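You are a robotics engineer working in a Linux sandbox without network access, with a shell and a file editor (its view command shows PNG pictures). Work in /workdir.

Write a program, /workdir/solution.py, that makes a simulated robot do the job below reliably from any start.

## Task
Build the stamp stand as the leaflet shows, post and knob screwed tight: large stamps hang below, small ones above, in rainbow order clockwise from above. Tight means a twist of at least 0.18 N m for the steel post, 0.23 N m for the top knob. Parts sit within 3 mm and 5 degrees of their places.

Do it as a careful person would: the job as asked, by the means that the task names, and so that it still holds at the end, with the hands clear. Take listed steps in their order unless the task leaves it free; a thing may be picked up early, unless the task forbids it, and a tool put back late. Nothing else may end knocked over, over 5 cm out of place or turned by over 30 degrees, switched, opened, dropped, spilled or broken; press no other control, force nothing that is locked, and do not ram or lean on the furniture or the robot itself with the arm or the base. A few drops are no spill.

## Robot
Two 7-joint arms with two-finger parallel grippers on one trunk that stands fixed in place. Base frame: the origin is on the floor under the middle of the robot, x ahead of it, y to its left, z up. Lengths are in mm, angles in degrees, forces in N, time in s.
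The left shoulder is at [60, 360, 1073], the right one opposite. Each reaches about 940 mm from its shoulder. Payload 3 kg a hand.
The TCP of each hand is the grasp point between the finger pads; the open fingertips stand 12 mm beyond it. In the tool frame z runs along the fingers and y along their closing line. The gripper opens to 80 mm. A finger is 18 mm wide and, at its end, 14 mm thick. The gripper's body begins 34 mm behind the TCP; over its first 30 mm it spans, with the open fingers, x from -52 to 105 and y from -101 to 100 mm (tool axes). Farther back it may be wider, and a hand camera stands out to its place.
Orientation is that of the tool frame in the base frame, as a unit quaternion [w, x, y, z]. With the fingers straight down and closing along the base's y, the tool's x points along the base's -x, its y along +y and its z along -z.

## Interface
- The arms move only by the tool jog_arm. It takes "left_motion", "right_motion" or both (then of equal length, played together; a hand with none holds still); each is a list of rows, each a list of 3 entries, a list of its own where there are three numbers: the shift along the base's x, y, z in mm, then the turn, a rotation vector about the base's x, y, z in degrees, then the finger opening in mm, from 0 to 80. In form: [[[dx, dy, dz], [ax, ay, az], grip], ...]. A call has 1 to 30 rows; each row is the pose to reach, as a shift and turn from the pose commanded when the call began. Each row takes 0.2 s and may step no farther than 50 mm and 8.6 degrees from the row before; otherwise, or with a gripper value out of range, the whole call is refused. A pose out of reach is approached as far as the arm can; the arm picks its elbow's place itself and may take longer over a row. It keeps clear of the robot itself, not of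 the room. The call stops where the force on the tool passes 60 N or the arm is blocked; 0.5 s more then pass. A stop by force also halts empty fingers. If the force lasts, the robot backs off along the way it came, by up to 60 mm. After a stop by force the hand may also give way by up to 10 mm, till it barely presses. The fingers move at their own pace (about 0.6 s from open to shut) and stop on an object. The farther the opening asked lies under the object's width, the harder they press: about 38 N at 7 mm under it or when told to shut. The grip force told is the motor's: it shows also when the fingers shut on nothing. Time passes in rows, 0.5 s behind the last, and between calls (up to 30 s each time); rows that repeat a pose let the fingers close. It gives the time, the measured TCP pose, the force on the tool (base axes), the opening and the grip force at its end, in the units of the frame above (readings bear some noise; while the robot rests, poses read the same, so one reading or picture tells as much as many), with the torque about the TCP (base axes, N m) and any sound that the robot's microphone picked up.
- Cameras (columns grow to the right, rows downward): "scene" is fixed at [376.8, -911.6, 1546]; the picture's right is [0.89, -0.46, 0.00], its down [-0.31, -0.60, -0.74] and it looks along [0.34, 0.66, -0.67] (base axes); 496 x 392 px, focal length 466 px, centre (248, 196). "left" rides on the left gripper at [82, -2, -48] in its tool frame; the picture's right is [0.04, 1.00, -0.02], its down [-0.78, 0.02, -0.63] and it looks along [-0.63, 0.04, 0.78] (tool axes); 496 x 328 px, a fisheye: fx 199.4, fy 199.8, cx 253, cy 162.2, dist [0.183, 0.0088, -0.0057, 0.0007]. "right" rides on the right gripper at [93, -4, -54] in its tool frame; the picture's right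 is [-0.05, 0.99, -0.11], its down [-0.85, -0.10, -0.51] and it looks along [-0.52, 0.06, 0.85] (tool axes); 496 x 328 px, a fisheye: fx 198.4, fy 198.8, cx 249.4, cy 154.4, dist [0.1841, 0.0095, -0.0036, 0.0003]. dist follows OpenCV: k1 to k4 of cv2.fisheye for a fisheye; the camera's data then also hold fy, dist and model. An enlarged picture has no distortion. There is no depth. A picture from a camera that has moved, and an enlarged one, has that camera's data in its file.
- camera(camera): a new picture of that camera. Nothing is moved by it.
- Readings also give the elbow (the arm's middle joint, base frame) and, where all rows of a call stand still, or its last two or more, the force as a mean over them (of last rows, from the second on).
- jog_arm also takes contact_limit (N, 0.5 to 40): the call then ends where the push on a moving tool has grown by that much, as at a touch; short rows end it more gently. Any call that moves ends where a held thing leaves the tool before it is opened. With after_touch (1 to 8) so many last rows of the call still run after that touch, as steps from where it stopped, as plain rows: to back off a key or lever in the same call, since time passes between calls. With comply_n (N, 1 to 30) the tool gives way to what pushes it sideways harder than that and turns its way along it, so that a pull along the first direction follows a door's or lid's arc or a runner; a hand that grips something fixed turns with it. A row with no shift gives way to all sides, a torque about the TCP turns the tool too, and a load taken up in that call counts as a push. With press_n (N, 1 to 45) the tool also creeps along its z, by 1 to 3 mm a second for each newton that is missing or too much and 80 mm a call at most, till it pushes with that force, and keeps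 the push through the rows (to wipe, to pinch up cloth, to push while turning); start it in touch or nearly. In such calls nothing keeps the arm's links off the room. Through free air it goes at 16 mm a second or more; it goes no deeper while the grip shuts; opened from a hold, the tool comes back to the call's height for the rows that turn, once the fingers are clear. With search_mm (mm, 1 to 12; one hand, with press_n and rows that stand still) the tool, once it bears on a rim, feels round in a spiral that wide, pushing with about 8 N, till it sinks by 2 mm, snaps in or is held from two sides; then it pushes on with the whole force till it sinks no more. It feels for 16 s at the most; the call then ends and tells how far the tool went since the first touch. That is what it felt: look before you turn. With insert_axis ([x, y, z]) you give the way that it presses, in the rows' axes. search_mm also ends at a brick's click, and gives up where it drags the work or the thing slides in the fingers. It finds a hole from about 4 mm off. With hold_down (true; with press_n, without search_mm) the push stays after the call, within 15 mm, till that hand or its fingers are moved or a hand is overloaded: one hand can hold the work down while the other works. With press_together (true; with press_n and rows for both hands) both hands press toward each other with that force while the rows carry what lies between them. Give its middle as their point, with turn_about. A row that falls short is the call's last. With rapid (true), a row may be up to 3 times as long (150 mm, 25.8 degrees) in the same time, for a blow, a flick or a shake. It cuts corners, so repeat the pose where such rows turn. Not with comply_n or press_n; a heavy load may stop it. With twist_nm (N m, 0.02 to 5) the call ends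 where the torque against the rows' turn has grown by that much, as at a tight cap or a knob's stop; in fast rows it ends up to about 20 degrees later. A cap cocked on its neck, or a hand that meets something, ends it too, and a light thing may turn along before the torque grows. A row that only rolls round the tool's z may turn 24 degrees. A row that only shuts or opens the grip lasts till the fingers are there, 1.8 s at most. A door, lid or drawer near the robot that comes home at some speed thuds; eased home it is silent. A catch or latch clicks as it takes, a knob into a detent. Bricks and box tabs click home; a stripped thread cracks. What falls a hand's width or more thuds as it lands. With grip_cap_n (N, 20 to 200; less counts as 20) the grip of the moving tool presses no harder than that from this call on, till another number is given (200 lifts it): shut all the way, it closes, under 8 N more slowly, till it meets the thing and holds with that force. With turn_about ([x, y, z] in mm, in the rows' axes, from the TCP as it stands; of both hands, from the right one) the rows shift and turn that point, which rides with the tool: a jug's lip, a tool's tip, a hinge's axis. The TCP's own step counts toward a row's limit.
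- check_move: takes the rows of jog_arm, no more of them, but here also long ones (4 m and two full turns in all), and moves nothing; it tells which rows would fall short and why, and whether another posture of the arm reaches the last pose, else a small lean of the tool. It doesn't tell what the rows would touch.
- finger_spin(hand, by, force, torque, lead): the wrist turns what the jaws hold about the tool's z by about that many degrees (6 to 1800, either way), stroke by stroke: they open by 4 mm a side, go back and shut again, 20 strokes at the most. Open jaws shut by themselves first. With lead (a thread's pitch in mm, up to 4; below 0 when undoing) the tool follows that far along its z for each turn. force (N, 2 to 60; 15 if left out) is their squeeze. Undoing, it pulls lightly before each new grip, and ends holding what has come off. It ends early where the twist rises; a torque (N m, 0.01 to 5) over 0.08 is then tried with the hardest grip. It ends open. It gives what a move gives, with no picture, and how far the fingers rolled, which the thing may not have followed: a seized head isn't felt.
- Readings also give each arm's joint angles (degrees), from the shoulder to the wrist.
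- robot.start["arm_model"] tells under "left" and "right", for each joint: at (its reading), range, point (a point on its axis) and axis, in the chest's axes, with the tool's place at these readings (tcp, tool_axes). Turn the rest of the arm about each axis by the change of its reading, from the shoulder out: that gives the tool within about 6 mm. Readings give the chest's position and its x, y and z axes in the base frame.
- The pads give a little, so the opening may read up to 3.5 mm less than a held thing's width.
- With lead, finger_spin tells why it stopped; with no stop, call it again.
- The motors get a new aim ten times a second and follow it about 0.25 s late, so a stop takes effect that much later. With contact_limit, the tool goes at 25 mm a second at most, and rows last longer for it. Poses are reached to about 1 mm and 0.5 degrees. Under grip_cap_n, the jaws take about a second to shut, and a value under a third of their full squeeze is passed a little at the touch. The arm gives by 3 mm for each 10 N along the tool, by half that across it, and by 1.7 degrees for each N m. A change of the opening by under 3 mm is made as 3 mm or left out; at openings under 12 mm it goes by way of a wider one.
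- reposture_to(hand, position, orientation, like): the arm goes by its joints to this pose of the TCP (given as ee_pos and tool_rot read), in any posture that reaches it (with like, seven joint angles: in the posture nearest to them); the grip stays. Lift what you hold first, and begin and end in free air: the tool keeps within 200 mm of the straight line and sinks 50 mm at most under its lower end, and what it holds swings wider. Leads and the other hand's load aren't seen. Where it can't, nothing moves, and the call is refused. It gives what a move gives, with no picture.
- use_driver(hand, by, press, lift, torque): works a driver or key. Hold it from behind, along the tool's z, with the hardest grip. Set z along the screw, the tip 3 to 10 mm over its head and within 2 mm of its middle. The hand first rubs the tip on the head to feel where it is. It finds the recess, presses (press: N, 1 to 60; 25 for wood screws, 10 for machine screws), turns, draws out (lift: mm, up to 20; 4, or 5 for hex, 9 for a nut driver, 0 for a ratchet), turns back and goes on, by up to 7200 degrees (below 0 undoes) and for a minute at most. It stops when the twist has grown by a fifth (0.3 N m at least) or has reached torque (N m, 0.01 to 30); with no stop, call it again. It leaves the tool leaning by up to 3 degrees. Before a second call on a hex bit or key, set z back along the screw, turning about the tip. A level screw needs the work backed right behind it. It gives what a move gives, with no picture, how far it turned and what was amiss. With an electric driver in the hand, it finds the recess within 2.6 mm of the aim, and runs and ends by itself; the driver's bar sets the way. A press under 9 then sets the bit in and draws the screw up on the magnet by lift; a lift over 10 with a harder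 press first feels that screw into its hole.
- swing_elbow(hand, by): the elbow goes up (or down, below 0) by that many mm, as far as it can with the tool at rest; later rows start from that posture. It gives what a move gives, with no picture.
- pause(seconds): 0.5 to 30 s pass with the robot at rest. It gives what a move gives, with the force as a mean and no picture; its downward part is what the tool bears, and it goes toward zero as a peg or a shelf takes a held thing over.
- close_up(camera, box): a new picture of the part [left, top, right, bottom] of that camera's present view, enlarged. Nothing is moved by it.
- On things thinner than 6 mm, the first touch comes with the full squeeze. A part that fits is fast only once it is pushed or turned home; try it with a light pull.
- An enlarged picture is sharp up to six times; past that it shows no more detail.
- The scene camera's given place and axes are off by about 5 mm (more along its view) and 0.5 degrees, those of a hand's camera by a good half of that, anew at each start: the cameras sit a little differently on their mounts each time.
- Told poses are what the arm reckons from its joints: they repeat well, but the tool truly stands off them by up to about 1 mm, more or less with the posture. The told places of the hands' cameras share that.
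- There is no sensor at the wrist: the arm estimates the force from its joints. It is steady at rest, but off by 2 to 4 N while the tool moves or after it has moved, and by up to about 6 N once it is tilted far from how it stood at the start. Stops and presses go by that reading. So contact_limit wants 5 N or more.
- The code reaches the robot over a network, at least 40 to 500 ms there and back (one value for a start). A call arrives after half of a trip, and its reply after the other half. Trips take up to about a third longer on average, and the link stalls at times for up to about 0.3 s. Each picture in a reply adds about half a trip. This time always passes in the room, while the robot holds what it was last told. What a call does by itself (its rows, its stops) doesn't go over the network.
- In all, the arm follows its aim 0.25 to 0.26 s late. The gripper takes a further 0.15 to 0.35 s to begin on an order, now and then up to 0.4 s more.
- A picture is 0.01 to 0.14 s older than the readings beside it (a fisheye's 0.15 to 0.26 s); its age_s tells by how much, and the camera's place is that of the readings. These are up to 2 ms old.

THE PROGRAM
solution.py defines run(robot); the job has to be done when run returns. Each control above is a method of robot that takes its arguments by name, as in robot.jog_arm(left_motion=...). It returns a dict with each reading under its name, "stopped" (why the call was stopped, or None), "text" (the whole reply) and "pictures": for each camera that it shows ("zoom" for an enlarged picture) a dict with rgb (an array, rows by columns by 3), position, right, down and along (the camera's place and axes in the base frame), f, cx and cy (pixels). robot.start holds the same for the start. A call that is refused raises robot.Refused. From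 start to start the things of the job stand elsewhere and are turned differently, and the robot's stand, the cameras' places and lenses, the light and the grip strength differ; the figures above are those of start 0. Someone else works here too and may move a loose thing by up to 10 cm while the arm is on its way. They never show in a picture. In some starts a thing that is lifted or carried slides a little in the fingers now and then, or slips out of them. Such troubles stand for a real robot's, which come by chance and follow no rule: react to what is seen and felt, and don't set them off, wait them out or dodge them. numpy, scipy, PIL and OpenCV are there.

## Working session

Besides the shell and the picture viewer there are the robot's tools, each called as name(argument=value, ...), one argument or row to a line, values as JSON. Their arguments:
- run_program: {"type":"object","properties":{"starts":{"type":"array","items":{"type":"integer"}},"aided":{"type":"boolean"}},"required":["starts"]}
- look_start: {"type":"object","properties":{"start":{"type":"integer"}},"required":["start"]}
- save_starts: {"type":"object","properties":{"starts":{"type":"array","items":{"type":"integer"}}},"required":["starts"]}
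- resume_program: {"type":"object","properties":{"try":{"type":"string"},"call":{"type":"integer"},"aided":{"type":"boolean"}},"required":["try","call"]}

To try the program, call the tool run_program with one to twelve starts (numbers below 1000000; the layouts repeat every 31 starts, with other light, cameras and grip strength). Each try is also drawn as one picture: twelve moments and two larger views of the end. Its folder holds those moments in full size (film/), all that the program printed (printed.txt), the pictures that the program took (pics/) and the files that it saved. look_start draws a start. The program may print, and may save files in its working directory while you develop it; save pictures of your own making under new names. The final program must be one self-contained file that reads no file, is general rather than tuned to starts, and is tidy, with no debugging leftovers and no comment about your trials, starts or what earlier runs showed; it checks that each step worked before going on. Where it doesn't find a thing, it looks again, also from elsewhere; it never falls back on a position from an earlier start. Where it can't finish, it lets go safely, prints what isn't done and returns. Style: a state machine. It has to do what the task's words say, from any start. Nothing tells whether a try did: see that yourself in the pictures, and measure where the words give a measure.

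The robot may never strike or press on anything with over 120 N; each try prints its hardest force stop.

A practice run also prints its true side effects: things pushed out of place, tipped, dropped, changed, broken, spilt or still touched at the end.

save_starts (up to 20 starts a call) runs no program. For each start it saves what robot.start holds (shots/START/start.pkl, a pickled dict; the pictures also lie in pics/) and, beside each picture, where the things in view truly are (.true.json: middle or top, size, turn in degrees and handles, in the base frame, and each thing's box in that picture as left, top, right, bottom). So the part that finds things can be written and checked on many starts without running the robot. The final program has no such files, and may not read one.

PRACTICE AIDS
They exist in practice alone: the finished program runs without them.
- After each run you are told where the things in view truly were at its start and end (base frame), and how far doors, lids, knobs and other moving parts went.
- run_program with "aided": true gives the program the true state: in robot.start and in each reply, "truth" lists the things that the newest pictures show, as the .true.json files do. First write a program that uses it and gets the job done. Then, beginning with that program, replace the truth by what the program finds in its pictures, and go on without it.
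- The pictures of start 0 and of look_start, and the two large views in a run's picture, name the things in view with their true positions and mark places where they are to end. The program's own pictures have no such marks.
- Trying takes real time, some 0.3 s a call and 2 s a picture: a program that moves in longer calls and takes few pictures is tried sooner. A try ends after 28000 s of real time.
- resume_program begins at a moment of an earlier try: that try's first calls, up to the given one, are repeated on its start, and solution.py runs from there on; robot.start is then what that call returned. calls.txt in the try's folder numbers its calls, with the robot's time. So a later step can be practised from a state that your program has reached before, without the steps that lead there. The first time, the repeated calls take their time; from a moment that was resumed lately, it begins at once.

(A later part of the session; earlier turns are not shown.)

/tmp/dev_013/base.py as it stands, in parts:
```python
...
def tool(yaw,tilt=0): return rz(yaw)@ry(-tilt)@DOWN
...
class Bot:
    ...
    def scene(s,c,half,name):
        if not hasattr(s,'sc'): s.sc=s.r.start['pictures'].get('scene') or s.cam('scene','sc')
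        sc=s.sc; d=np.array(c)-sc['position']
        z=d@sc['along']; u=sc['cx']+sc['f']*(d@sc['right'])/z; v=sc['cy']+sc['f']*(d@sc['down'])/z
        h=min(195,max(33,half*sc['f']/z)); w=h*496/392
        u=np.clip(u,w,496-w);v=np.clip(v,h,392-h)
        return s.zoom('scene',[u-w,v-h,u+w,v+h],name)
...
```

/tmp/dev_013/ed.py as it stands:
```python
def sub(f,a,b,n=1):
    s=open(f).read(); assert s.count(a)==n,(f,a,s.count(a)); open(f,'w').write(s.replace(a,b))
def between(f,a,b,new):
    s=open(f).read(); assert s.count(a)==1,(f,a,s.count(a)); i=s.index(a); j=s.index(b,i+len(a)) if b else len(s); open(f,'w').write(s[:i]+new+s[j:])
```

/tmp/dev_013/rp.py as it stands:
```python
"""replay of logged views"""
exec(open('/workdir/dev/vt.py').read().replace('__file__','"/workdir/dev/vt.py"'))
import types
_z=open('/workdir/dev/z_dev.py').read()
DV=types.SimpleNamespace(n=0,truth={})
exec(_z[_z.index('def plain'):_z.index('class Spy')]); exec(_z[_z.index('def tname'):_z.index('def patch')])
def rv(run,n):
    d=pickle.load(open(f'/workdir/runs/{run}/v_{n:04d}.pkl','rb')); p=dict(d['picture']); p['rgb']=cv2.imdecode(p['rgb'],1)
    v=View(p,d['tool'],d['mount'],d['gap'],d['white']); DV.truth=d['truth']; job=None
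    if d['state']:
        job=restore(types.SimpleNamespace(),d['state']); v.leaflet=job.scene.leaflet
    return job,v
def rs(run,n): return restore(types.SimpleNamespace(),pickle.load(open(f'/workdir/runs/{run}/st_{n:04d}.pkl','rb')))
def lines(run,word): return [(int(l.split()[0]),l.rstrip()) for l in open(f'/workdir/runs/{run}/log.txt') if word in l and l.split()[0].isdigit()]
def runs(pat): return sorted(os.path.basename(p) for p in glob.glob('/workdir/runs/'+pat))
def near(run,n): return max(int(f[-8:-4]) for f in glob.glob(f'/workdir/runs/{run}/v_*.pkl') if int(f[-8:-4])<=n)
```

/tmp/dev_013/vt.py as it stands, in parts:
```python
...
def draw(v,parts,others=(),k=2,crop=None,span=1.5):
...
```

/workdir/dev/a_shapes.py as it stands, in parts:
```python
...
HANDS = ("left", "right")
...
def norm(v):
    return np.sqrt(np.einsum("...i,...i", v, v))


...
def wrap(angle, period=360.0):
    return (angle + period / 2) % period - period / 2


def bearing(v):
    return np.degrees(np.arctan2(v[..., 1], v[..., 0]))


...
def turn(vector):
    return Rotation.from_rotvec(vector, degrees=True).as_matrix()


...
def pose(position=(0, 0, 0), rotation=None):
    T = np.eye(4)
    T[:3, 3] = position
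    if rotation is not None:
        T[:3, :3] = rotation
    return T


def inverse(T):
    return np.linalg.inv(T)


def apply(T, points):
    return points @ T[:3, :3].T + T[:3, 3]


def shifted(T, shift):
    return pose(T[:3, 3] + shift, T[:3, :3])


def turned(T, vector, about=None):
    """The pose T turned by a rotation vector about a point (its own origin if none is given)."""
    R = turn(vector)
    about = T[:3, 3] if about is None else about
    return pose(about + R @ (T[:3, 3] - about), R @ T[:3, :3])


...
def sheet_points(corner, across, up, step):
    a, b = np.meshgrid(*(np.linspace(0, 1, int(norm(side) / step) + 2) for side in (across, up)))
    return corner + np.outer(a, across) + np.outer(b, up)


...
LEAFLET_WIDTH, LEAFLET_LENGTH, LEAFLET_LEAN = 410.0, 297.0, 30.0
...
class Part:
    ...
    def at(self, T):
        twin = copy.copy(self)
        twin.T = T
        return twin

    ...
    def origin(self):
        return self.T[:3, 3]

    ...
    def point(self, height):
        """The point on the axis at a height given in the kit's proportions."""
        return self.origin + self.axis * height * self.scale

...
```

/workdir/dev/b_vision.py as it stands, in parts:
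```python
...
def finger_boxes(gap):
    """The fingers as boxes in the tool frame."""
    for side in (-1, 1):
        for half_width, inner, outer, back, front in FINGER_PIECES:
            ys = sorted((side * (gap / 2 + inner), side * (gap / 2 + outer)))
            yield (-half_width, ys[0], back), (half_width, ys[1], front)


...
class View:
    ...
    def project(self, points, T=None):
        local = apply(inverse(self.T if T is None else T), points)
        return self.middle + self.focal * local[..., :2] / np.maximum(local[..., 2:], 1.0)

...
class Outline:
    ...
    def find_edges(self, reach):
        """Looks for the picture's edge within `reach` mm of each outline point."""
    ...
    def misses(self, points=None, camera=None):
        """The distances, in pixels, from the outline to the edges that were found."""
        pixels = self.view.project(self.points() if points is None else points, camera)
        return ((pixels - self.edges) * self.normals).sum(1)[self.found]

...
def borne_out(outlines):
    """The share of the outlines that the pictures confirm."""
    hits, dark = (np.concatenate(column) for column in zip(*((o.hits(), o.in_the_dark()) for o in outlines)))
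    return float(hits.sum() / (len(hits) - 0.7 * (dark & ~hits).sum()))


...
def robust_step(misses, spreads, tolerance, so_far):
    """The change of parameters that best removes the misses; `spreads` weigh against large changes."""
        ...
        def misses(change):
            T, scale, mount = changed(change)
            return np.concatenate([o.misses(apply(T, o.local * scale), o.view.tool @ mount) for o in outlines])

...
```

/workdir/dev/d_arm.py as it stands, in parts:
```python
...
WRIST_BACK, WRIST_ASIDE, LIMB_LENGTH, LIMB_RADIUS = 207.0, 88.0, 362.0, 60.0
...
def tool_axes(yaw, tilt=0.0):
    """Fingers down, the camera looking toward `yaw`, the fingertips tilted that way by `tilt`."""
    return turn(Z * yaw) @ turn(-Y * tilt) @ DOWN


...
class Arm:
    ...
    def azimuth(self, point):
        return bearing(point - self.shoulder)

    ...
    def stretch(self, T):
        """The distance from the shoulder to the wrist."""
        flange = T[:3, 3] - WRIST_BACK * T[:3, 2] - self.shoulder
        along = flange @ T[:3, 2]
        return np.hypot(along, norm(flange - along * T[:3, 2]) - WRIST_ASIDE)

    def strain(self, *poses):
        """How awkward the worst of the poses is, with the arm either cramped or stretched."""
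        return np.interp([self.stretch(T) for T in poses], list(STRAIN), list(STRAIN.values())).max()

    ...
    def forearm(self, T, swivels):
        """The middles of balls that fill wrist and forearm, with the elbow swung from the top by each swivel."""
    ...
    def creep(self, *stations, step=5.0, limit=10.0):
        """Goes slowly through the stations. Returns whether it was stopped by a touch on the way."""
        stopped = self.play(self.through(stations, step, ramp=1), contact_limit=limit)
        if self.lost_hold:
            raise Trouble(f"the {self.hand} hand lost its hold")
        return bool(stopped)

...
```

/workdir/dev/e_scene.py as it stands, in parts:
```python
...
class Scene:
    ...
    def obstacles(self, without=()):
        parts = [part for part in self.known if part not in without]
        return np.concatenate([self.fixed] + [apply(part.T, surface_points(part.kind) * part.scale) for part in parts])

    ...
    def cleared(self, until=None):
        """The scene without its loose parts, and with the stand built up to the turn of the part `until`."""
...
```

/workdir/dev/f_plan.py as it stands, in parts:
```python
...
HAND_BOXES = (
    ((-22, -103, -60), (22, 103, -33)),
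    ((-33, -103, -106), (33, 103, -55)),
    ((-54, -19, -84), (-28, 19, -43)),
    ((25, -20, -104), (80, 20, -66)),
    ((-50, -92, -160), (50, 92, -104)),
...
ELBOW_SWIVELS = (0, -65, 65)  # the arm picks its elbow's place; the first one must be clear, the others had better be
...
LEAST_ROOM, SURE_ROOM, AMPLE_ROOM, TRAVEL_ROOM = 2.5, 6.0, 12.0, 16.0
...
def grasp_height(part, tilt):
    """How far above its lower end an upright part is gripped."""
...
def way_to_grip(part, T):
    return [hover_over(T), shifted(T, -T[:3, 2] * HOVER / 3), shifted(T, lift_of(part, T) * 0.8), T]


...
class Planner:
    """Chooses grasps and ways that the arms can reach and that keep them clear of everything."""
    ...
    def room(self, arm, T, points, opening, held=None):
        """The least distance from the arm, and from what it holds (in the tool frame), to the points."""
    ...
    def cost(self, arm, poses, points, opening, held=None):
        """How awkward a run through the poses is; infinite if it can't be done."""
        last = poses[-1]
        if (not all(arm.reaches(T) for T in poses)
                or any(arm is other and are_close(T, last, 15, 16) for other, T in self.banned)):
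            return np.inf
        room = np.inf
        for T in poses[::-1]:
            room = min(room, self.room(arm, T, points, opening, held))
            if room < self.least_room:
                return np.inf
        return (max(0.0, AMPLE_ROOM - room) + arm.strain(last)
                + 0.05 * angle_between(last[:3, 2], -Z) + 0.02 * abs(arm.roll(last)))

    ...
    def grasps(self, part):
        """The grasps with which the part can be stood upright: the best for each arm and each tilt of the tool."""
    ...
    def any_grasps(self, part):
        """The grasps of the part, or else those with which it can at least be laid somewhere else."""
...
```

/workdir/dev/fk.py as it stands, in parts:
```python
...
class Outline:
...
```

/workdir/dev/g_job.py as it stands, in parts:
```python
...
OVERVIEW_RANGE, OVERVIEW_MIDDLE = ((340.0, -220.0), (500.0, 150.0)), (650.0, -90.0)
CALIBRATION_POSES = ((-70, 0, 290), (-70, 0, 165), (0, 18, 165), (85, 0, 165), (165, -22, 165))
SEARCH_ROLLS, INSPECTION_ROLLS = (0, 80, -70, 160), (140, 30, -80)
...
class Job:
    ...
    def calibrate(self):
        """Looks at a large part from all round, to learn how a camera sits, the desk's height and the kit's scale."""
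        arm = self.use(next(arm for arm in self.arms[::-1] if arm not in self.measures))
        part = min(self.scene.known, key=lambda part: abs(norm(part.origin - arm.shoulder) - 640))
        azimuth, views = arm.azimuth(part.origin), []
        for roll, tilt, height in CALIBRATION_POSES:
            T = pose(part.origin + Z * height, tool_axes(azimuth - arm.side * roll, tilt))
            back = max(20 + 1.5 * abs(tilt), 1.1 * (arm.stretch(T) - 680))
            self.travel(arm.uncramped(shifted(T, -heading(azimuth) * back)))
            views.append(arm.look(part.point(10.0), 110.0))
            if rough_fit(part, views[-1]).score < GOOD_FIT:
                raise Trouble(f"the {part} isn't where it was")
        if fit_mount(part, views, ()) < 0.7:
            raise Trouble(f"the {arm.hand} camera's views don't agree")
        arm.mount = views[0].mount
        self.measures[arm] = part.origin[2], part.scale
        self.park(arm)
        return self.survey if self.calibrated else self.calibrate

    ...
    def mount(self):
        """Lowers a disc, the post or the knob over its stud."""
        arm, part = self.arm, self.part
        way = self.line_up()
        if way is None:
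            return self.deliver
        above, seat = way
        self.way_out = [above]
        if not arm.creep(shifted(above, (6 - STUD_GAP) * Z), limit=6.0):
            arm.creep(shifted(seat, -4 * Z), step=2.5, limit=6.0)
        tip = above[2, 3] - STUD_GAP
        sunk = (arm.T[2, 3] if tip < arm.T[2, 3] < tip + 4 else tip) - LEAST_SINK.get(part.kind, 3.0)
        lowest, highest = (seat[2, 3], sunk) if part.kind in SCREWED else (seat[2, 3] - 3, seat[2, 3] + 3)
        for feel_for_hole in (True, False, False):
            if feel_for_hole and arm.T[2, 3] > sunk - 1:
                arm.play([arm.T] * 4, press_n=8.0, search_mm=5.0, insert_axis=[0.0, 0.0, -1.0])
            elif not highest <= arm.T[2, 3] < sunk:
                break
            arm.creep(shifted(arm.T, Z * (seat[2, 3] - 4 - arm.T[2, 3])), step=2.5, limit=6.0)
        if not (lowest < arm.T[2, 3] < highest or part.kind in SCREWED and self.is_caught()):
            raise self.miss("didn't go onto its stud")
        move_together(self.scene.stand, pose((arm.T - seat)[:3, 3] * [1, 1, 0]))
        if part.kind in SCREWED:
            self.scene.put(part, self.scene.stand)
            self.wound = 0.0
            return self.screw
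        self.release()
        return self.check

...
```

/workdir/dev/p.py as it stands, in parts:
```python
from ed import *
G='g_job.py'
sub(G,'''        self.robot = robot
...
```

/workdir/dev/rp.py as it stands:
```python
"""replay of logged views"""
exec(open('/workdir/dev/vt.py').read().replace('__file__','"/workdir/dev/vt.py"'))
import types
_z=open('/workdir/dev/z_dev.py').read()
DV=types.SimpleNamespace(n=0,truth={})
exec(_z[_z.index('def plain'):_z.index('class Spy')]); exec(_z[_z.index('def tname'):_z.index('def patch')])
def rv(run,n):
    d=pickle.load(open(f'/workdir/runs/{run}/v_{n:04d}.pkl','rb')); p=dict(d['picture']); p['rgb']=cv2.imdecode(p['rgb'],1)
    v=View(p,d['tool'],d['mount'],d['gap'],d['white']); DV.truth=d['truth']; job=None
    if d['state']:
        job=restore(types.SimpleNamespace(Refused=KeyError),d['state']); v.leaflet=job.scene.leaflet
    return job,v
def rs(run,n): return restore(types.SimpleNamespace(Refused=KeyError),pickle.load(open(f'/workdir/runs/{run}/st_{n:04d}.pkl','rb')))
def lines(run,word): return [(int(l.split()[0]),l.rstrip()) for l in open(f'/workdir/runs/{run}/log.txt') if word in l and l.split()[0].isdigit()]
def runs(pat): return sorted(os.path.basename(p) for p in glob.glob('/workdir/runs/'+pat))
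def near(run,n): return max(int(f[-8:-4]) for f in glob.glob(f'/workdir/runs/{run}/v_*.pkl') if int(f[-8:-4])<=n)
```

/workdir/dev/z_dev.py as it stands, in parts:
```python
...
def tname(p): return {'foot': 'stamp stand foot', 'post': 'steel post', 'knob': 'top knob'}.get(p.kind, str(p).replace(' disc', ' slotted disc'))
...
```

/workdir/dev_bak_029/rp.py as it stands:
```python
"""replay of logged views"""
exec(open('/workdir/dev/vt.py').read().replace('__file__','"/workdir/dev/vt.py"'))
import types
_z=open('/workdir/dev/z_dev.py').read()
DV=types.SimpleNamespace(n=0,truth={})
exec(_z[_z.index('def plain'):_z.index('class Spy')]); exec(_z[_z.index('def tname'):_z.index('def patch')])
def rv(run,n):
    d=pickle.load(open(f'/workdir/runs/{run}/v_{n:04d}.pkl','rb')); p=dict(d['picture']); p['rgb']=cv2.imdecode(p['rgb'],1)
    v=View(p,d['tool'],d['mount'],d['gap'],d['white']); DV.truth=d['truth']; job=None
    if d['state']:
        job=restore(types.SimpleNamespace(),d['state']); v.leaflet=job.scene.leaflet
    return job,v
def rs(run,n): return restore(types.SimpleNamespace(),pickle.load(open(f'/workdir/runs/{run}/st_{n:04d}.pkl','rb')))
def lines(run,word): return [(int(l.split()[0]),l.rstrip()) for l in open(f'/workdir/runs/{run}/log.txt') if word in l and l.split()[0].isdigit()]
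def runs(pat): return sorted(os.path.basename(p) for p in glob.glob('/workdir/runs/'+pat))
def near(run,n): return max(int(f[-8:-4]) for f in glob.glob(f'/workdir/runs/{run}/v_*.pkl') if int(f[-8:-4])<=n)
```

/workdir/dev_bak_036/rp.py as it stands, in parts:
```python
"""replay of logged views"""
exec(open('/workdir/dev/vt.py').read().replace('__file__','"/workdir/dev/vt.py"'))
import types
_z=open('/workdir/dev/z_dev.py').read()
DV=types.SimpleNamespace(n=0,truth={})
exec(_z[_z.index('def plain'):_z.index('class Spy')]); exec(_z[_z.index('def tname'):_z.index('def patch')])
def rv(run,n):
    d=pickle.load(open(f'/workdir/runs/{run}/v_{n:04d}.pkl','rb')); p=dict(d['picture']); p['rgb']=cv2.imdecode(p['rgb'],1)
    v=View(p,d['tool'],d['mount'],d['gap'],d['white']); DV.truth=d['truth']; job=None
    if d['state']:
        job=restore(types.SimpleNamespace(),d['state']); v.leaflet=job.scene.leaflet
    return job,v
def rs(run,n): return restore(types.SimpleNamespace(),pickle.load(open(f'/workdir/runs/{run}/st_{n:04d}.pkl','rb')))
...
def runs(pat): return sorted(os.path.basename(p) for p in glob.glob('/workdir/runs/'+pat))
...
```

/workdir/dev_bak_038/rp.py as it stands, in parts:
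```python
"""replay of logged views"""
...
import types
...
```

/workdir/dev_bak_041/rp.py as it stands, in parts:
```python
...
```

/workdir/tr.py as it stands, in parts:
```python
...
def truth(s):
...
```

```bash
cd /workdir/dev && grep -l "passed its limit" ../runs/0[34]*/log.txt | tr '\n' ' '; grep -h "passed its limit" ../runs/043*/log.txt | cut -c130-400; for r in ../runs/043_* ../runs/039_*; do echo -n "$(basename $r) "; grep " calib " $r/log.txt | sed -E 's/ +/ /g; s/^ ?[0-9]+ [0-9]+ calib//; s/tilt 0 yaw [-0-9.]+//' | tr '\n' '|'; echo; done
```

```text
../runs/037_start170/log.txt ../runs/043_start20/log.txt 6  -6  25   7] stopped in row 17 (right hand): the force on the tool passed its limit at 60 N (the readin stops so far: 1, the hardest at 60 N
043_start20  large disc 0.99 scale 1.0660 [579.5 -94.8 743.2] err [-0.5 -0.8 -0.3]  dyaw 0.3| large disc 0.99 scale 1.0665 [579.6 -94.3 743.5] err [-0.4 -0.3 0. ]  dyaw 1.0|
043_start22  large disc 1.00 scale 1.0230 [441.9 -30.3 745.7] err [-0.1 -0.3 -0.1]  dyaw -0.2| large disc 1.00 scale 1.0283 [442.3 -30. 746. ] err [0.3 0. 0.3]  dyaw -0.0|
043_start23  small disc 1.00 scale 1.0414 [ 486.4 -741.8 741. ] err [-0.6 0.2 0.3]  dyaw 0.3| large disc 0.99 scale 1.0449 [407.6 -61.6 739.7] err [-0.4 -0.6 -0.9]  dyaw 0.6|
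043_start25  small disc 0.99 scale 0.9578 [ 695.3 -465.6 758. ] err [ 0.3 -0.6 0.7]  dyaw 0.4| large disc 0.98 scale 0.9595 [502.7 133.1 756.8] err [-0.3 0.1 -0.6]  dyaw -0.2|
043_start26  foot 0.96 scale 1.0482 [ 553.6 -199.9 748.7] err [-1.4 0.1 0.4] | large disc 0.94 scale 1.0541 [454.9 140. 746.5] err [-0.1 -1. -1. ]  dyaw -0.4|
043_start27  small disc 0.99 scale 1.0308 [ 441.1 -817.2 743.6] err [ 0.1 -0.2 -0.1]  dyaw 0.1| large disc 0.96 scale 1.0360 [383.2 -40.6 742.9] err [ 0.2 0.4 -0.8]  dyaw -0.2|
043_start47  large disc 1.00 scale 0.9587 [469.1 -25. 741.1] err [ 0.1 -0. -0.3]  dyaw -0.2| large disc 0.99 scale 0.9602 [469.4 -24.7 740.9] err [ 0.4 0.3 -0.5]  dyaw -1.0|
043_start51  large disc 0.99 scale 1.0671 [580.5 -95. 743.5] err [ 0.5 -1. 0. ]  dyaw 0.8| large disc 0.99 scale 1.0681 [580.7 -94.5 743.7] err [ 0.7 -0.5 0.2]  dyaw -0.0|
043_start53  large disc 0.98 scale 1.0231 [442.9 -30.3 746.7] err [ 0.9 -0.3 0.9]  dyaw -1.0| large disc 0.99 scale 1.0255 [442.2 -30.7 745.4] err [ 0.2 -0.7 -0.4]  dyaw -1.1|
043_start54  small disc 0.99 scale 1.0411 [ 487.5 -741.7 740.7] err [1.5 0.3 0. ]  dyaw 0.5| large disc 0.98 scale 1.0432 [408.2 -61.1 740.8] err [0.2 0.9 0.2]  dyaw 0.7|
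043_start55  foot 0.98 scale 0.9676 [ 577.6 -398.1 744.6] err [ 0.6 -0.1 -0.1] | large disc 0.99 scale 0.9653 [ 517.7 -143.6 743.6] err [-0.3 0.4 -0.6]  dyaw -0.0|
043_start58  small disc 1.00 scale 1.0364 [ 441.1 -817.5 743. ] err [ 0.1 -0.5 -0.8]  dyaw 0.0| large disc 0.96 scale 1.0336 [383.6 -41. 743.4] err [ 0.6 -0. -0.3]  dyaw 0.0|
039_start170  foot 0.89 scale 0.9898 [709.1 -40.4 752.3] err [0.1 1.6 1.7] | large disc 0.98 scale 0.9942 [608.3 174.1 750.5] err [0.3 0.1 0.5]  dyaw -0.4|
039_start197  foot 1.00 scale 1.0003 [ 722.1 -104.3 759.8] err [0.1 0.7 0.8] | large disc 1.00 scale 1.0020 [606.2 98. 758.2] err [-0.8 0. -0.8]  dyaw -0.1|
039_start218  small disc 0.99 scale 1.0390 [ 535. -588.6 739.9] err [-0. 0.4 -0.8]  dyaw 0.6| large disc 0.99 scale 1.0378 [516.7 55.2 740.3] err [-0.3 0.2 -0.4]  dyaw 0.2|
039_start219  foot 0.96 scale 1.0418 [640. -47. 756.5] err [-0. -0. 0.8] | large disc 0.99 scale 1.0376 [510. 140.7 755.9] err [ 0. -0.3 0.2]  dyaw -0.2|
039_start220  foot 0.97 scale 1.0525 [ 624.6 -115.6 754.1] err [-0.4 0.4 0.9] | large disc 0.97 scale 1.0571 [497.7 128.8 751.4] err [ 0.7 -0.2 -1.1]  dyaw 0.2|
039_start221  foot 0.92 scale 1.0490 [ 511.8 -201.2 749.4] err [-0.2 -1.2 1.1] | large disc 0.99 scale 1.0544 [403.4 33.5 748.2] err [-0.6 0.5 -0.3]  dyaw -0.1|
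039_start222  foot 0.97 scale 1.0389 [655.6 -61.9 760.8] err [0.6 0.1 1. ] | large disc 0.98 scale 1.0450 [602.1 134.5 758.8] err [ 0.1 0.5 -0.8]  dyaw 0.9|
039_start223  small disc 0.99 scale 0.9965 [ 707. -531.9 749. ] err [ 0. -0.9 -0. ]  dyaw 0.2| large disc 0.99 scale 0.9979 [596.8 143.5 749.7] err [-0.2 -0.5 0.7]  dyaw 0.6|
039_start224  small disc 0.99 scale 0.9504 [ 700.3 -445.4 758.1] err [-0.7 -0.4 -0.3]  dyaw 0.3| large disc 1.00 scale 0.9477 [518.6 125.6 758.7] err [-0.4 -0.4 0.3]  dyaw -0.1|
039_start225  foot 0.92 scale 1.0186 [ 723.7 -109.3 748.4] err [-0.3 -0.3 -0.6] | large disc 0.99 scale 1.0218 [612.4 92.1 748.1] err [-0.6 0.1 0.3]  dyaw 0.5|
039_start226  foot 0.90 scale 0.9475 [636.6 -95.5 742.3] err [0.6 0.5 0.4] | large disc 0.98 scale 0.9557 [526. 78.6 741. ] err [ 0. -0.4 -0.4]  dyaw -1.3|
039_start227  small disc 0.99 scale 0.9704 [ 753.9 -279.7 746.7] err [0.9 0.3 1.4]  dyaw -0.9| large disc 0.99 scale 0.9687 [677.8 359.6 745.8] err [-0.2 0.6 0.6]  dyaw 0.2|
```

```bash
cd /workdir/dev && sed -n '/^def fit_mount/,$p' b_vision.py
```

```text
def fit_mount(part, views, others):
    """Fits a camera's place on its hand, together with the part that all the views show."""
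    freedoms = np.array([slide(X), slide(Y), slide(Z), pivot(Z) * ("disc" in part.kind), GROW])
    spreads, total = np.r_[[10.0] * 5, [3.0] * 3, [0.3] * 3], np.zeros(11)
    for span in (9.0, 7.0, 5.0, 3.0, 2.0, 1.2, 0.8, 0.8):
        outlines = [Outline(part, view, others) for view in views]
        for outline in outlines:
            outline.find_edges(span)

        def changed(change):
            step = change[:5] @ freedoms
            return (turned(shifted(part.T, step[:3]), step[3:6]), part.scale * (1 + step[6]),
                    turned(shifted(views[0].mount, change[5:8]), change[8:]))

        def misses(change):
            T, scale, mount = changed(change)
            return np.concatenate([o.misses(apply(T, o.local * scale), o.view.tool @ mount) for o in outlines])

        change = robust_step(misses, spreads, max(0.8, 0.6 * span), total)
        total += change
        part.T, part.scale, mount = changed(change)
        for view in views:
            view.mount = mount
    return borne_out(outlines)
```

```bash
cd /workdir/dev && cat > ce.py <<'E'
"""per-view camera error against the truth: ce.py run"""
exec(open('/workdir/dev/rp.py').read())
def true_parts(job):
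    out=[]
    for p in job.scene.known:
        t=DV.truth.get(tname(p))
        if t and t['tilt']==0 and p.upright and p.kind!='post' and norm(p.centre-t['centre'])<9:
            q=p.at(shifted(p.T,t['centre']-p.centre))
            if 'disc' in p.kind: q.T=turned(q.T,-Z*wrap(p.yaw-t['yaw']-30,60))
            out.append(q)
    return out
def cam_err(items):
    tot=np.zeros(6); base=items[0][0].mount.copy(); m=base
    for span in (7,5,3,2,1.5,1.2):
        O=[Outline(p,v,ps) for v,ps in items for p in ps]; O=[o for o in O if len(o.local)>8]
        if not O: return None
        for o in O: o.find_edges(span)
        ch=lambda c: turned(shifted(m,c[:3]),c[3:])
        c=robust_step(lambda c: np.concatenate([o.misses(None,o.view.tool@ch(c)) for o in O]),np.r_[[0.5]*3,[0.15]*3],max(1.0,0.5*span),tot); tot+=c; m=ch(c)
        for v,_ in items: v.mount=m
    for v,_ in items: v.mount=base
    return tot,len(O),borne_out(O)
np.set_printoptions(precision=2,suppress=True)
if __name__=='__main__':
  for run in runs(sys.argv[1]):
    by={0:[],1:[]}
    for f in sorted(glob.glob(f'/workdir/runs/{run}/v_*')):
        n=int(f[-8:-4]); job,v=rv(run,n)
        if not job or job.scene.area is None or job.hold is not None or v.focal>400: continue
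        k=int(np.argmin([norm((a.T-v.tool)[:3,3]) for a in job.arms])); ps=true_parts(job); by[k].append((v,ps))
        if len(sys.argv)>2 and n<int(sys.argv[2]):
            r=cam_err([(v,ps)]); a=job.arms[k]
            if r and r[1]>3: print(n,a.hand[0],r[0],r[1],'%.2f'%r[2],np.round(a.readings[a.hand+'_joint angles']).astype(int))
    for k in by:
        if by[k]: r=cam_err(by[k][::max(1,len(by[k])//12)]); print(run,HANDS[k],len(by[k]),r[0],'%.2f'%r[2])
E
python3 ce.py 043_start26 330; python3 ce.py '043_start5[145]'
```

```text
103 l [ 0.3  -0.21  0.24  0.06 -0.15 -0.58] 6 0.52 [ 35  48  20  73 -17  61   8]
126 l [ 0.28 -0.16 -0.69 -0.06 -0.   -0.41] 9 0.39 [ 34  48  22  74 -18  62   4]
218 r [-0.21  0.02 -1.4   0.23 -0.02 -0.55] 4 0.41 [-60 -38  87 151  68  36 -42]
239 r [-0.36 -1.32 -1.58 -0.11 -0.03 -1.02] 8 0.18 [-63 -64  92 137  66  59  31]
243 r [-0.26 -1.65 -1.42  0.2  -0.04 -1.12] 12 0.22 [-83 -31  94 151  65  37 -72]
246 r [-0.43 -1.68 -1.28  0.17 -0.06 -1.  ] 7 0.21 [-95 -32 108 148  73  34 -77]
260 r [-0.41 -0.91 -1.55 -0.08 -0.05 -0.92] 10 0.14 [-80 -71  94 119  69  74  50]
262 r [-0.38 -0.8  -1.56 -0.16 -0.07 -0.78] 7 0.24 [-80 -71  94 119  69  74  50]
266 r [ 0.43 -0.35 -0.88  0.12 -0.12 -0.93] 8 0.19 [-65 -54  54 160  43  69 -35]
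270 r [ 0.48 -0.76 -0.91  0.35  0.06 -0.97] 13 0.31 [ -64  -32   42  156   26   52 -111]
274 r [ 0.07 -0.46 -0.81  0.24 -0.09 -0.96] 14 0.23 [-40 -62  60 159  49  78 -40]
278 r [ 0.11 -1.81 -1.23  0.28 -0.16 -0.97] 8 0.08 [-99 -53 109 104  48  80 -30]
281 r [ 0.08 -1.72 -0.85  0.32 -0.26 -0.92] 8 0.10 [-98 -55 111 107  50  76 -31]
289 r [ 0.29 -1.73 -1.11  0.14 -0.13 -0.91] 7 0.10 [-98 -54 108 105  48  80 -30]
310 r [ 0.37 -0.88 -1.53  0.31  0.15 -0.63] 7 0.38 [-85 -23  96 142  57  42 -99]
314 r [-0.89 -1.24 -0.1   0.45  0.   -0.72] 5 0.24 [-75 -54 109 114  46  82 -33]
043_start26 left 13 [ 0.19 -0.05 -0.89 -0.   -0.01 -0.49] 0.40
043_start26 right 71 [-0.92 -1.67 -1.55  0.18  0.31 -1.14] 0.28
043_start51 right 74 [ 0.16  0.84  0.97 -0.01  0.01  0.37] 0.41
043_start54 left 13 [-0.11  0.1  -0.09  0.13  0.06  0.25] 0.52
043_start54 right 37 [ 0.05 -0.44 -0.77 -0.14  0.09  0.26] 0.61
043_start55 right 41 [ 0.73  0.43 -0.32 -0.1  -0.12  0.35] 0.54
```

```bash
cd /workdir/dev && cat > /tmp/e3.py <<'E'
from ed import *
sub('g_job.py','CALIBRATION_POSES = ((-70, 0, 290), (-70, 0, 165), (0, 18, 165), (85, 0, 165), (165, -22, 165))',
'''# Roll, tilt, height over the part and distance short of it.
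CALIBRATION_POSES = ((-70, 0, 290, 20), (-70, 0, 165, 110), (0, 0, 165, 180), (0, 18, 165, 45), (85, 0, 165, 110),
                     (100, 0, 165, 20), (165, -22, 165, 55))''')
sub('g_job.py','for roll, tilt, height in CALIBRATION_POSES','for roll, tilt, height, short in CALIBRATION_POSES')
sub('g_job.py','max(20 + 1.5 * abs(tilt), 1.1','max(short, 1.1')
sub('g_job.py','''key=lambda part: abs(norm(part.origin - arm.shoulder) - 640))''','''
                   key=lambda part: abs(norm(part.origin - arm.shoulder) - 640) + 120 * (part.kind == "foot"))''')
sub('g_job.py','min(self.scene.known, \n','min(self.scene.known,\n')
sub('f_plan.py','''        return (max(0.0, AMPLE_ROOM - room) + arm.strain(last)
''','''        from_other_arm = min(norm((last[:3, 3] - other.shoulder)[:2]) for other in self.arms if other is not arm)
        return (max(0.0, AMPLE_ROOM - room) + arm.strain(last) + np.interp(from_other_arm, (285, 335), (14, 0))
''')
sub('g_job.py','arm.creep(shifted(seat, -4 * Z), step=2.5, limit=6.0)','arm.creep(shifted(seat, -4 * Z), step=1.8, limit=6.0)')
sub('g_job.py','arm.T[2, 3])), step=2.5, limit=6.0)','arm.T[2, 3])), step=1.8, limit=6.0)')
E
PYTHONPATH=. python3 /tmp/e3.py; cat > /tmp/s4.py <<'E'
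exec(open('/workdir/dev/rp.py').read())
job=rs('043_start25',max(int(f[-8:-4]) for f in glob.glob('/workdir/runs/043_start25/st_*') if int(f[-8:-4])<=282)); sc,pl=job.scene,job.planner
p=[q for q in sc.loose if str(q)=='large purple stamp'][0]; arm=job.arms[1]
print(p.origin,p.scale,apply(np.linalg.inv(sc.leaflet),p.origin),bearing(sc.leaflet[:3,0]),norm(sc.leaflet[:3,0]),arm.azimuth(p.origin))
print([len(x) for x in (pl.grasps(p),pl.any_grasps(p),Planner(sc.cleared(),job.arms).any_grasps(p))])
for tilt in (22,30,38,45,52,60):
    row=[]
    for roll in (-12,0,12,24,36,48):
        T=pose(p.origin+Z*grasp_height(p,tilt),tool_axes(arm.azimuth(p.origin)+roll,tilt)); W=way_to_grip(p,T)
        row.append('%3.0f/%4.1f/%4.1f'%(max(arm.stretch(t) for t in W),min(pl.room(arm,t,sc.fixed,36) for t in W),min(pl.room(arm,t,sc.obstacles([p]),36) for t in W)))
    print(tilt,*row,sep='  ')
job,v=rv('043_start25',near('043_start25',282)); im=draw(v,[p])[::-1,::-1].copy()
for u in v.project(sc.fixed[:900]): cv2.circle(im,tuple(int(x*2) for x in u),1,(255,0,0),-1)
cv2.imwrite('/tmp/m.png',cv2.resize(im[::-1,::-1,::-1],None,fx=.8,fy=.8))
E
python3 /tmp/s4.py
```

```text
[ 958.54 -270.79  757.39] 0.9586271294954544 [ 119.01 -242.4    -0.1 ] 11.96655448587712 1.084901460798902 5.668704578206644
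[0, 0, 0]
22  751/ 0.0/ 0.0  750/ 0.0/ 0.0  751/ 0.0/ 0.0  755/ 0.0/ 0.0  762/ 0.0/ 0.0  772/ 0.0/ 0.0
30  734/ 0.0/ 0.0  733/ 0.0/ 0.0  734/ 0.0/ 0.0  739/ 0.0/ 0.0  747/ 0.0/ 0.0  759/ 0.0/ 0.0
38  722/ 0.0/ 0.0  720/ 0.0/ 0.0  722/ 0.0/ 0.0  727/ 0.0/ 0.0  736/ 0.0/ 0.0  750/ 0.0/ 0.0
45  715/ 0.0/ 0.0  714/ 0.0/ 0.0  715/ 0.0/ 0.0  720/ 0.0/ 0.0  729/ 0.0/ 0.0  743/ 0.0/ 0.0
52  713/ 0.0/-1.5  712/ 0.0/-2.4  713/ 0.0/ 0.0  715/ 0.0/ 0.0  723/ 0.0/ 0.0  739/ 0.0/ 0.0
60  714/-12.4/-40.0  716/-12.4/-33.3  714/-12.4/-12.4  713/-12.4/-12.4  720/-12.4/-12.4  736/-12.4/-12.4
```

View /tmp/m.png

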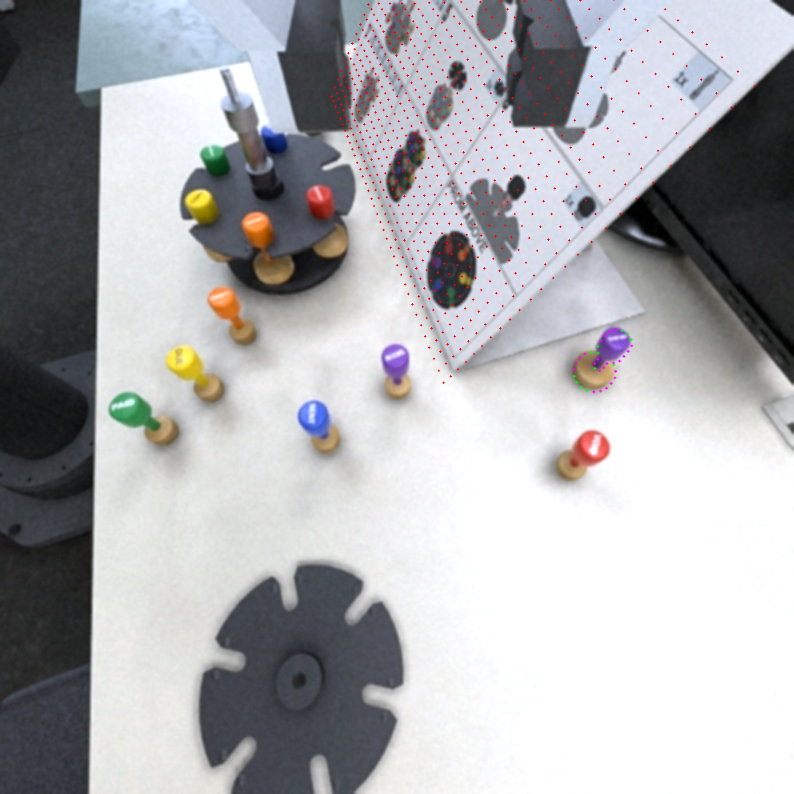

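```bash
cd /workdir/dev && sed -n 108,160p a_shapes.py; sed -n '/^class Part/,$p' a_shapes.py | grep -v '^$' | head -90; grep -n "def finger_boxes" -A8 *.py | cut -d- -f3- | head -9
```

```text
# The kit's proportions at scale 1; the scale itself is measured. A part is a stack of convex
# pieces round its z axis, each with a material and a profile of (radius, height) points.

PLATE, HUB_TOP = 4.0, 16.0
SHOULDER, STUD_TOP, STUD_RADIUS = 81.3, 110.0, 3.95
HEAD_UNDER, HEAD_TOP, HEAD_RADIUS = 50.0, 72.0, 11.15
KNOB_UNDER, KNOB_TOP, KNOB_RADIUS = 14.8, 28.9, 15.7
SEAT_DEPTH, SLOT_HALF, MOUTH_DEPTH, MOUTH_HALF = 21.6, 5.9, 6.0, 10.1
THREAD_PITCH = 1.25
BLOCK_HEIGHT, BLOCK_TOP = 12.0, sheet_points(-28 * X - 30 * Y, 106 * X, 60 * Y, 9.0)
LEAFLET_WIDTH, LEAFLET_LENGTH, LEAFLET_LEAN = 410.0, 297.0, 30.0


def cylinder(radius, low, high):
    return [(radius, low), (radius, high)]


def stamp_pieces(r):
    return [("wood", [(r - 0.8, 0.0), (r, 3.0), (r, 14.2), (r - 1.5, 16.0), (5.0, 20.0)]),
            ("paint", cylinder(4.28, 20.0, HEAD_UNDER)),
            ("paint", [(9.7, HEAD_UNDER), (HEAD_RADIUS, 50.9), (HEAD_RADIUS, 70.3), (9.8, HEAD_TOP)])]


def disc_pieces(r):
    return [("black", cylinder(r, 0.0, PLATE)), ("black", cylinder(15.0, PLATE, HUB_TOP))]


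STUD = ("steel", [(STUD_RADIUS, SHOULDER), (STUD_RADIUS, 107.0), (2.3, STUD_TOP)])
SHAPES = {
    "foot": [("black", [(67.2, 0.0), (68.0, 1.0), (68.0, 7.9), (66.0, 10.6), (14.0, 16.0)]),
             ("black", cylinder(10.9, 16.0, SHOULDER)),
             STUD],
    "post": [("steel", cylinder(12.3, 0.0, 17.6)),
             ("steel", cylinder(8.9, 17.6, 61.5)),
             ("steel", cylinder(12.3, 61.5, SHOULDER)),
             STUD],
    "knob": [("light", cylinder(10.0, 0.0, KNOB_UNDER)),
             ("black", [(KNOB_RADIUS, KNOB_UNDER), (KNOB_RADIUS, 27.0), (14.8, KNOB_TOP)])],
    "large disc": disc_pieces(84.0),
    "small disc": disc_pieces(70.0),
    "large stamp": stamp_pieces(18.0),
    "small stamp": stamp_pieces(12.0),
}
SCREWED, PLATES = ("post", "knob"), ("foot", "large disc", "small disc")
KEY_PIECE = {"foot": 0, "post": 2, "knob": 1, "large disc": 0, "small disc": 0, "large stamp": 2, "small stamp": 2}
GRIP_PIECE = {**KEY_PIECE, "foot": 1, "large disc": 1, "small disc": 1}


def disc_outline(radius):
    """Points on the rim and in the six slots of a disc, with the outward normal at each."""
    seat = radius - SEAT_DEPTH
    lip = np.array([np.sqrt(radius ** 2 - MOUTH_HALF ** 2), MOUTH_HALF, 0])
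    throat = np.array([radius - MOUTH_DEPTH, SLOT_HALF, 0])
class Part:
    """One part of the kit, with the pose that it is believed to have.
    `score` tells how well its last fit went. `only_seen_from` is where the camera was, as long as
    the part has been seen from one side only; `missed_from` is where it was when it last missed it.
    """
    def __init__(self, kind, T, scale, colour=None):
        self.kind, self.T, self.scale, self.colour = kind, T, scale, colour
        self.hues, self.hue = HUE_FAMILY.get(colour), USUAL_HUE.get(colour)
        self.score, self.only_seen_from, self.missed_from = 0.0, None, None
    def __str__(self):
        return self.kind.replace(" ", f" {self.colour} ") if self.colour else self.kind
    def at(self, T):
        twin = copy.copy(self)
        twin.T = T
        return twin
    @property
    def origin(self):
        return self.T[:3, 3]
    @property
    def axis(self):
        return self.T[:3, 2]
    @property
    def yaw(self):
        return bearing(self.T[:3, 0])
    @property
    def radius(self):
        return self.scale * max(r for _, profile in SHAPES[self.kind] for r, _ in profile)
    @property
    def height(self):
        return self.scale * SHAPES[self.kind][-1][1][-1][1]
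    @property
    def centre(self):
        return self.origin + self.axis * self.height / 2
    def point(self, height):
        """The point on the axis at a height given in the kit's proportions."""
        return self.origin + self.axis * height * self.scale
    def cylinders(self):
        """The pieces as plain cylinders: material, radius, lower end, upper end."""
        pieces = []
        for material, profile in SHAPES[self.kind]:
            radius = max(r for r, _ in profile)
            heights = [h for r, h in profile if r > 0.5 * radius]
            pieces.append((material, radius * self.scale, heights[0] * self.scale, heights[-1] * self.scale))
        return pieces
    @property
    def grip_width(self):
        return 2 * self.cylinders()[GRIP_PIECE[self.kind]][1]
    @property
    def upright(self):
        return self.axis[2] > 0.9
    @property
    def upside_down(self):
        return self.axis[2] < -0.9
    @property
    def lowest(self):
        """The height of the part's lowest point."""
        up = self.axis[2]
        return self.origin[2] + min(min(low * up, high * up) - radius * np.sqrt(max(0.0, 1 - up * up))
                                    for _, radius, low, high in self.cylinders())
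    def shows_two_sides(self, eye, other_eye):
        """Whether the two places see the part from different sides."""
        return angle_between(eye - self.centre, other_eye - self.centre) > 12
    def distance(self, points):
        """The distance of each point from the part, below zero inside it."""
        local = apply(inverse(self.T), points)
        gaps = np.array([(norm(local[..., :2]) - radius, abs(local[..., 2] - (low + high) / 2) - (high - low) / 2)
                         for _, radius, low, high in self.cylinders()])
        return (np.linalg.norm(np.maximum(gaps, 0), axis=1) + np.minimum(gaps.max(1), 0)).min(0)
b_vision.py:14:def finger_boxes(gap):
    """The fingers as boxes in the tool frame."""
    for side in (-1, 1):
        for half_width, inner, outer, back, front in FINGER_PIECES:
            ys = sorted((side * (gap / 2 + inner), side * (gap / 2 + outer)))
            yield (-half_width, ys[0], back), (half_width, ys[1], front)


def camera_pose(picture):
```

```bash
cd /workdir/dev && cat > /tmp/s5.py <<'E'
exec(open('/workdir/dev/rp.py').read())
job=rs('043_start25',max(int(f[-8:-4]) for f in glob.glob('/workdir/runs/043_start25/st_*') if int(f[-8:-4])<=282)); sc,pl=job.scene,job.planner
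p=[q for q in sc.loose if str(q)=='large purple stamp'][0]; arm=job.arms[1]
p.T[:2,3]=955,-270
res=[]
for tilt,roll,psi,short in itertools.product((26,30,34,38,42,46,50),range(0,40,6),range(-120,121,15),(0,4,8)):
    yaw=arm.azimuth(p.origin)+roll
    R=tool_axes(yaw,tilt)@turn(Z*psi); T=pose(p.point(62)-short*R[:,2],R)
    if arm.stretch(T)>714: continue
    W=[shifted(T,-k*R[:,2]) for k in (0,20,40,60)]
    res.append((round(min(pl.room(arm,t,sc.fixed,40) for t in W),1),tilt,roll,psi,short,round(arm.stretch(T)),round(arm.roll(T)),round(min(pl.room(arm,t,sc.obstacles([p]),40) for t in W),1)))
for r in sorted(res)[::-1][:22]: print(*r)
E
python3 /tmp/s5.py
```

```text
4.4 50 30 -75 8 711 105 4.4
4.2 50 30 -60 8 711 90 0.0
2.4 50 30 -90 8 711 120 0.0
0.0 50 30 120 8 711 -90 0.0
0.0 50 30 105 8 711 -75 0.0
0.0 50 30 90 8 711 -60 0.0
0.0 50 30 75 8 711 -45 0.0
0.0 50 30 60 8 711 -30 0.0
0.0 50 30 45 8 711 -15 0.0
0.0 50 30 30 8 711 0 0.0
0.0 50 30 15 8 711 15 0.0
0.0 50 30 0 8 711 30 0.0
0.0 50 30 -15 8 711 45 0.0
0.0 50 30 -30 8 711 60 0.0
0.0 50 30 -45 8 711 75 0.0
0.0 50 30 -105 8 711 135 0.0
0.0 50 30 -120 8 711 150 0.0
0.0 50 24 120 8 708 -96 0.0
0.0 50 24 120 4 711 -96 0.0
0.0 50 24 105 8 708 -81 0.0
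0.0 50 24 105 4 711 -81 0.0
0.0 50 24 90 8 708 -66 0.0
```

```bash
cd /workdir/dev && cat > /tmp/s5.py <<'E'
exec(open('/workdir/dev/rp.py').read())
job=rs('043_start25',max(int(f[-8:-4]) for f in glob.glob('/workdir/runs/043_start25/st_*') if int(f[-8:-4])<=282)); sc,pl=job.scene,job.planner
p=[q for q in sc.loose if str(q)=='large purple stamp'][0]; arm=job.arms[1]
p.T[:2,3]=955,-270
width, slope = (LEAFLET_WIDTH) * Y, turn(Y * LEAFLET_LEAN) @ Z * (LEAFLET_LENGTH)
fixed=apply(sc.leaflet,sheet_points(-width/2,width/3,slope,4.0))
for psi in range(-90,31,10):
  row=[]
  for side in (0,14,27):
    res=[]
    for tilt,roll,short in itertools.product((38,42,46,50,55,60),range(12,46,6),(0,4,8)):
        yaw=arm.azimuth(p.origin)+roll
        R=tool_axes(yaw,tilt)@turn(Z*psi); T=pose(p.point(62)-short*R[:,2]-side*R[:,1],R)
        if arm.stretch(T)>714: continue
        W=[shifted(T,-k*R[:,2]) for k in (0,15,30,45,60)]
        res.append((round(float(min(pl.room(arm,t,fixed,26+2*side+10*(side<27)) for t in W)),1),-short,tilt,roll))
    row.append(max(res))
  print(psi,*row)
E
python3 /tmp/s5.py; grep -n "FINGER_PIECES =" -A1 b_vision.py
```

```text
-90 (5.6, -8, 50, 30) (3.9, -8, 55, 30) (2.2, -8, 60, 30)
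-80 (5.2, -8, 50, 30) (8.0, -8, 55, 30) (4.8, -8, 60, 24)
-70 (5.9, -8, 50, 30) (4.1, -8, 55, 24) (7.3, -8, 60, 24)
-60 (5.1, -8, 50, 30) (3.7, -8, 60, 30) (0.0, -8, 60, 18)
-50 (4.1, -8, 55, 36) (3.0, -8, 60, 30) (0.0, -8, 60, 18)
-40 (0.0, 0, 50, 18) (0.0, -4, 60, 24) (0.0, -8, 60, 18)
-30 (0.0, 0, 50, 18) (0.0, -4, 55, 18) (0.0, -8, 60, 18)
-20 (0.0, 0, 46, 12) (0.0, -4, 50, 12) (0.0, -8, 55, 12)
-10 (0.0, 0, 46, 12) (0.0, -4, 50, 12) (0.0, -8, 50, 12)
0 (0.0, 0, 46, 12) (0.0, -4, 50, 18) (0.0, -4, 50, 12)
10 (0.0, 0, 46, 12) (0.0, -4, 46, 12) (0.0, -4, 46, 12)
20 (0.0, 0, 50, 18) (0.0, 0, 46, 12) (0.0, 0, 46, 12)
30 (0.0, 0, 50, 18) (0.0, 0, 50, 18) (0.0, 0, 46, 12)
7:FINGER_PIECES = ((9, 0, 14.5, -8, 12), (10, 8, 21, -17, -8), (10.5, 12, 27, -34, -17))
8-
```

```bash
cd /workdir/dev && cat > /tmp/s6.py <<'E'
exec(open('/workdir/dev/rp.py').read())
for f in sorted(glob.glob('/workdir/runs/043_start25/st_*'))[-12:]:
    job=rs('043_start25',int(f[-8:-4])); sc=job.scene
    print(f[-8:-4],[q.origin.round(1) for q in sc.loose if str(q)=='large purple stamp'],end=' ')
job=rs('043_start25',282); sc,pl=job.scene,job.planner
p=[q for q in sc.loose if str(q)=='large purple stamp'][0]; arm=job.arms[1]; p.T[:2,3]=955,-270
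print()
for tilt,roll,psi in ((50,28,-90),(50,28,-75),(50,28,-60),(55,28,-75),(55,28,-60),(55,28,-50),(60,28,-50)):
    R=tool_axes(arm.azimuth(p.origin)+roll,tilt)@turn(Z*psi); T=pose(p.point(61)-6*R[:,2],R)
    out=[]
    for lo,hi in HAND_BOXES+(tuple(finger_boxes(39))[2],tuple(finger_boxes(39))[5]):
        m,h=(np.add(lo,hi))/2,np.subtract(hi,lo)/2
        out.append(min(norm(np.maximum(abs(apply(inverse(t),sc.fixed)-m)-h,0)).min() for t in way_to_grip(p,T)))
    low=min(T[2,3]+(np.add(lo,hi)/2)@T[2,:3]-(np.subtract(hi,lo)/2)@abs(T[2,:3]) for lo,hi in HAND_BOXES)-sc.desk
    print(tilt,roll,psi,'%.0f'%arm.stretch(T),np.round(out),'low %.0f'%low,[round(cdist(b,sc.fixed).min()-LIMB_RADIUS) for b in arm.forearm(T,ELBOW_SWIVELS)])
E
python3 /tmp/s6.py
```

```text
0257 [array([ 958.5, -270.8,  757.4])] 0267 [array([ 958.5, -270.8,  757.4])] 0278 [array([ 958.5, -270.8,  757.4])] 0282 [array([ 958.5, -270.8,  757.4])] 0284 [array([ 958.5, -270.8,  757.4])] 0288 [array([ 958.5, -270.8,  757.4])] 0290 [array([ 958.5, -270.8,  757.4])] 0294 [array([ 956. , -268.8,  757.4])] 0296 [array([ 956. , -268.8,  757.4])] 0300 [array([ 957.4, -270. ,  757.4])] 0302 [] 0304 [] 
50 28 -90 712 [15.  1.  0. 75. 22. 82. 38. 50.] low 5 [89, 93, 88]
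50 28 -75 712 [24. 20.  0. 79. 24. 79. 49. 40.] low 3 [89, 93, 88]
50 28 -60 712 [ 2.  3.  0. 73. 35. 79. 58. 29.] low 7 [89, 93, 88]
55 28 -75 709 [23. 18.  0. 80. 33. 88. 49. 41.] low -5 [89, 90, 89]
55 28 -60 709 [ 0.  0.  0. 74. 40. 89. 57. 30.] low -1 [89, 90, 89]
55 28 -50 709 [ 0.  0.  0. 69. 40. 91. 63. 24.] low 5 [89, 90, 89]
60 28 -50 707 [ 0.  0.  3. 70. 42. 97. 62. 26.] low -3 [88, 87, 88]
```

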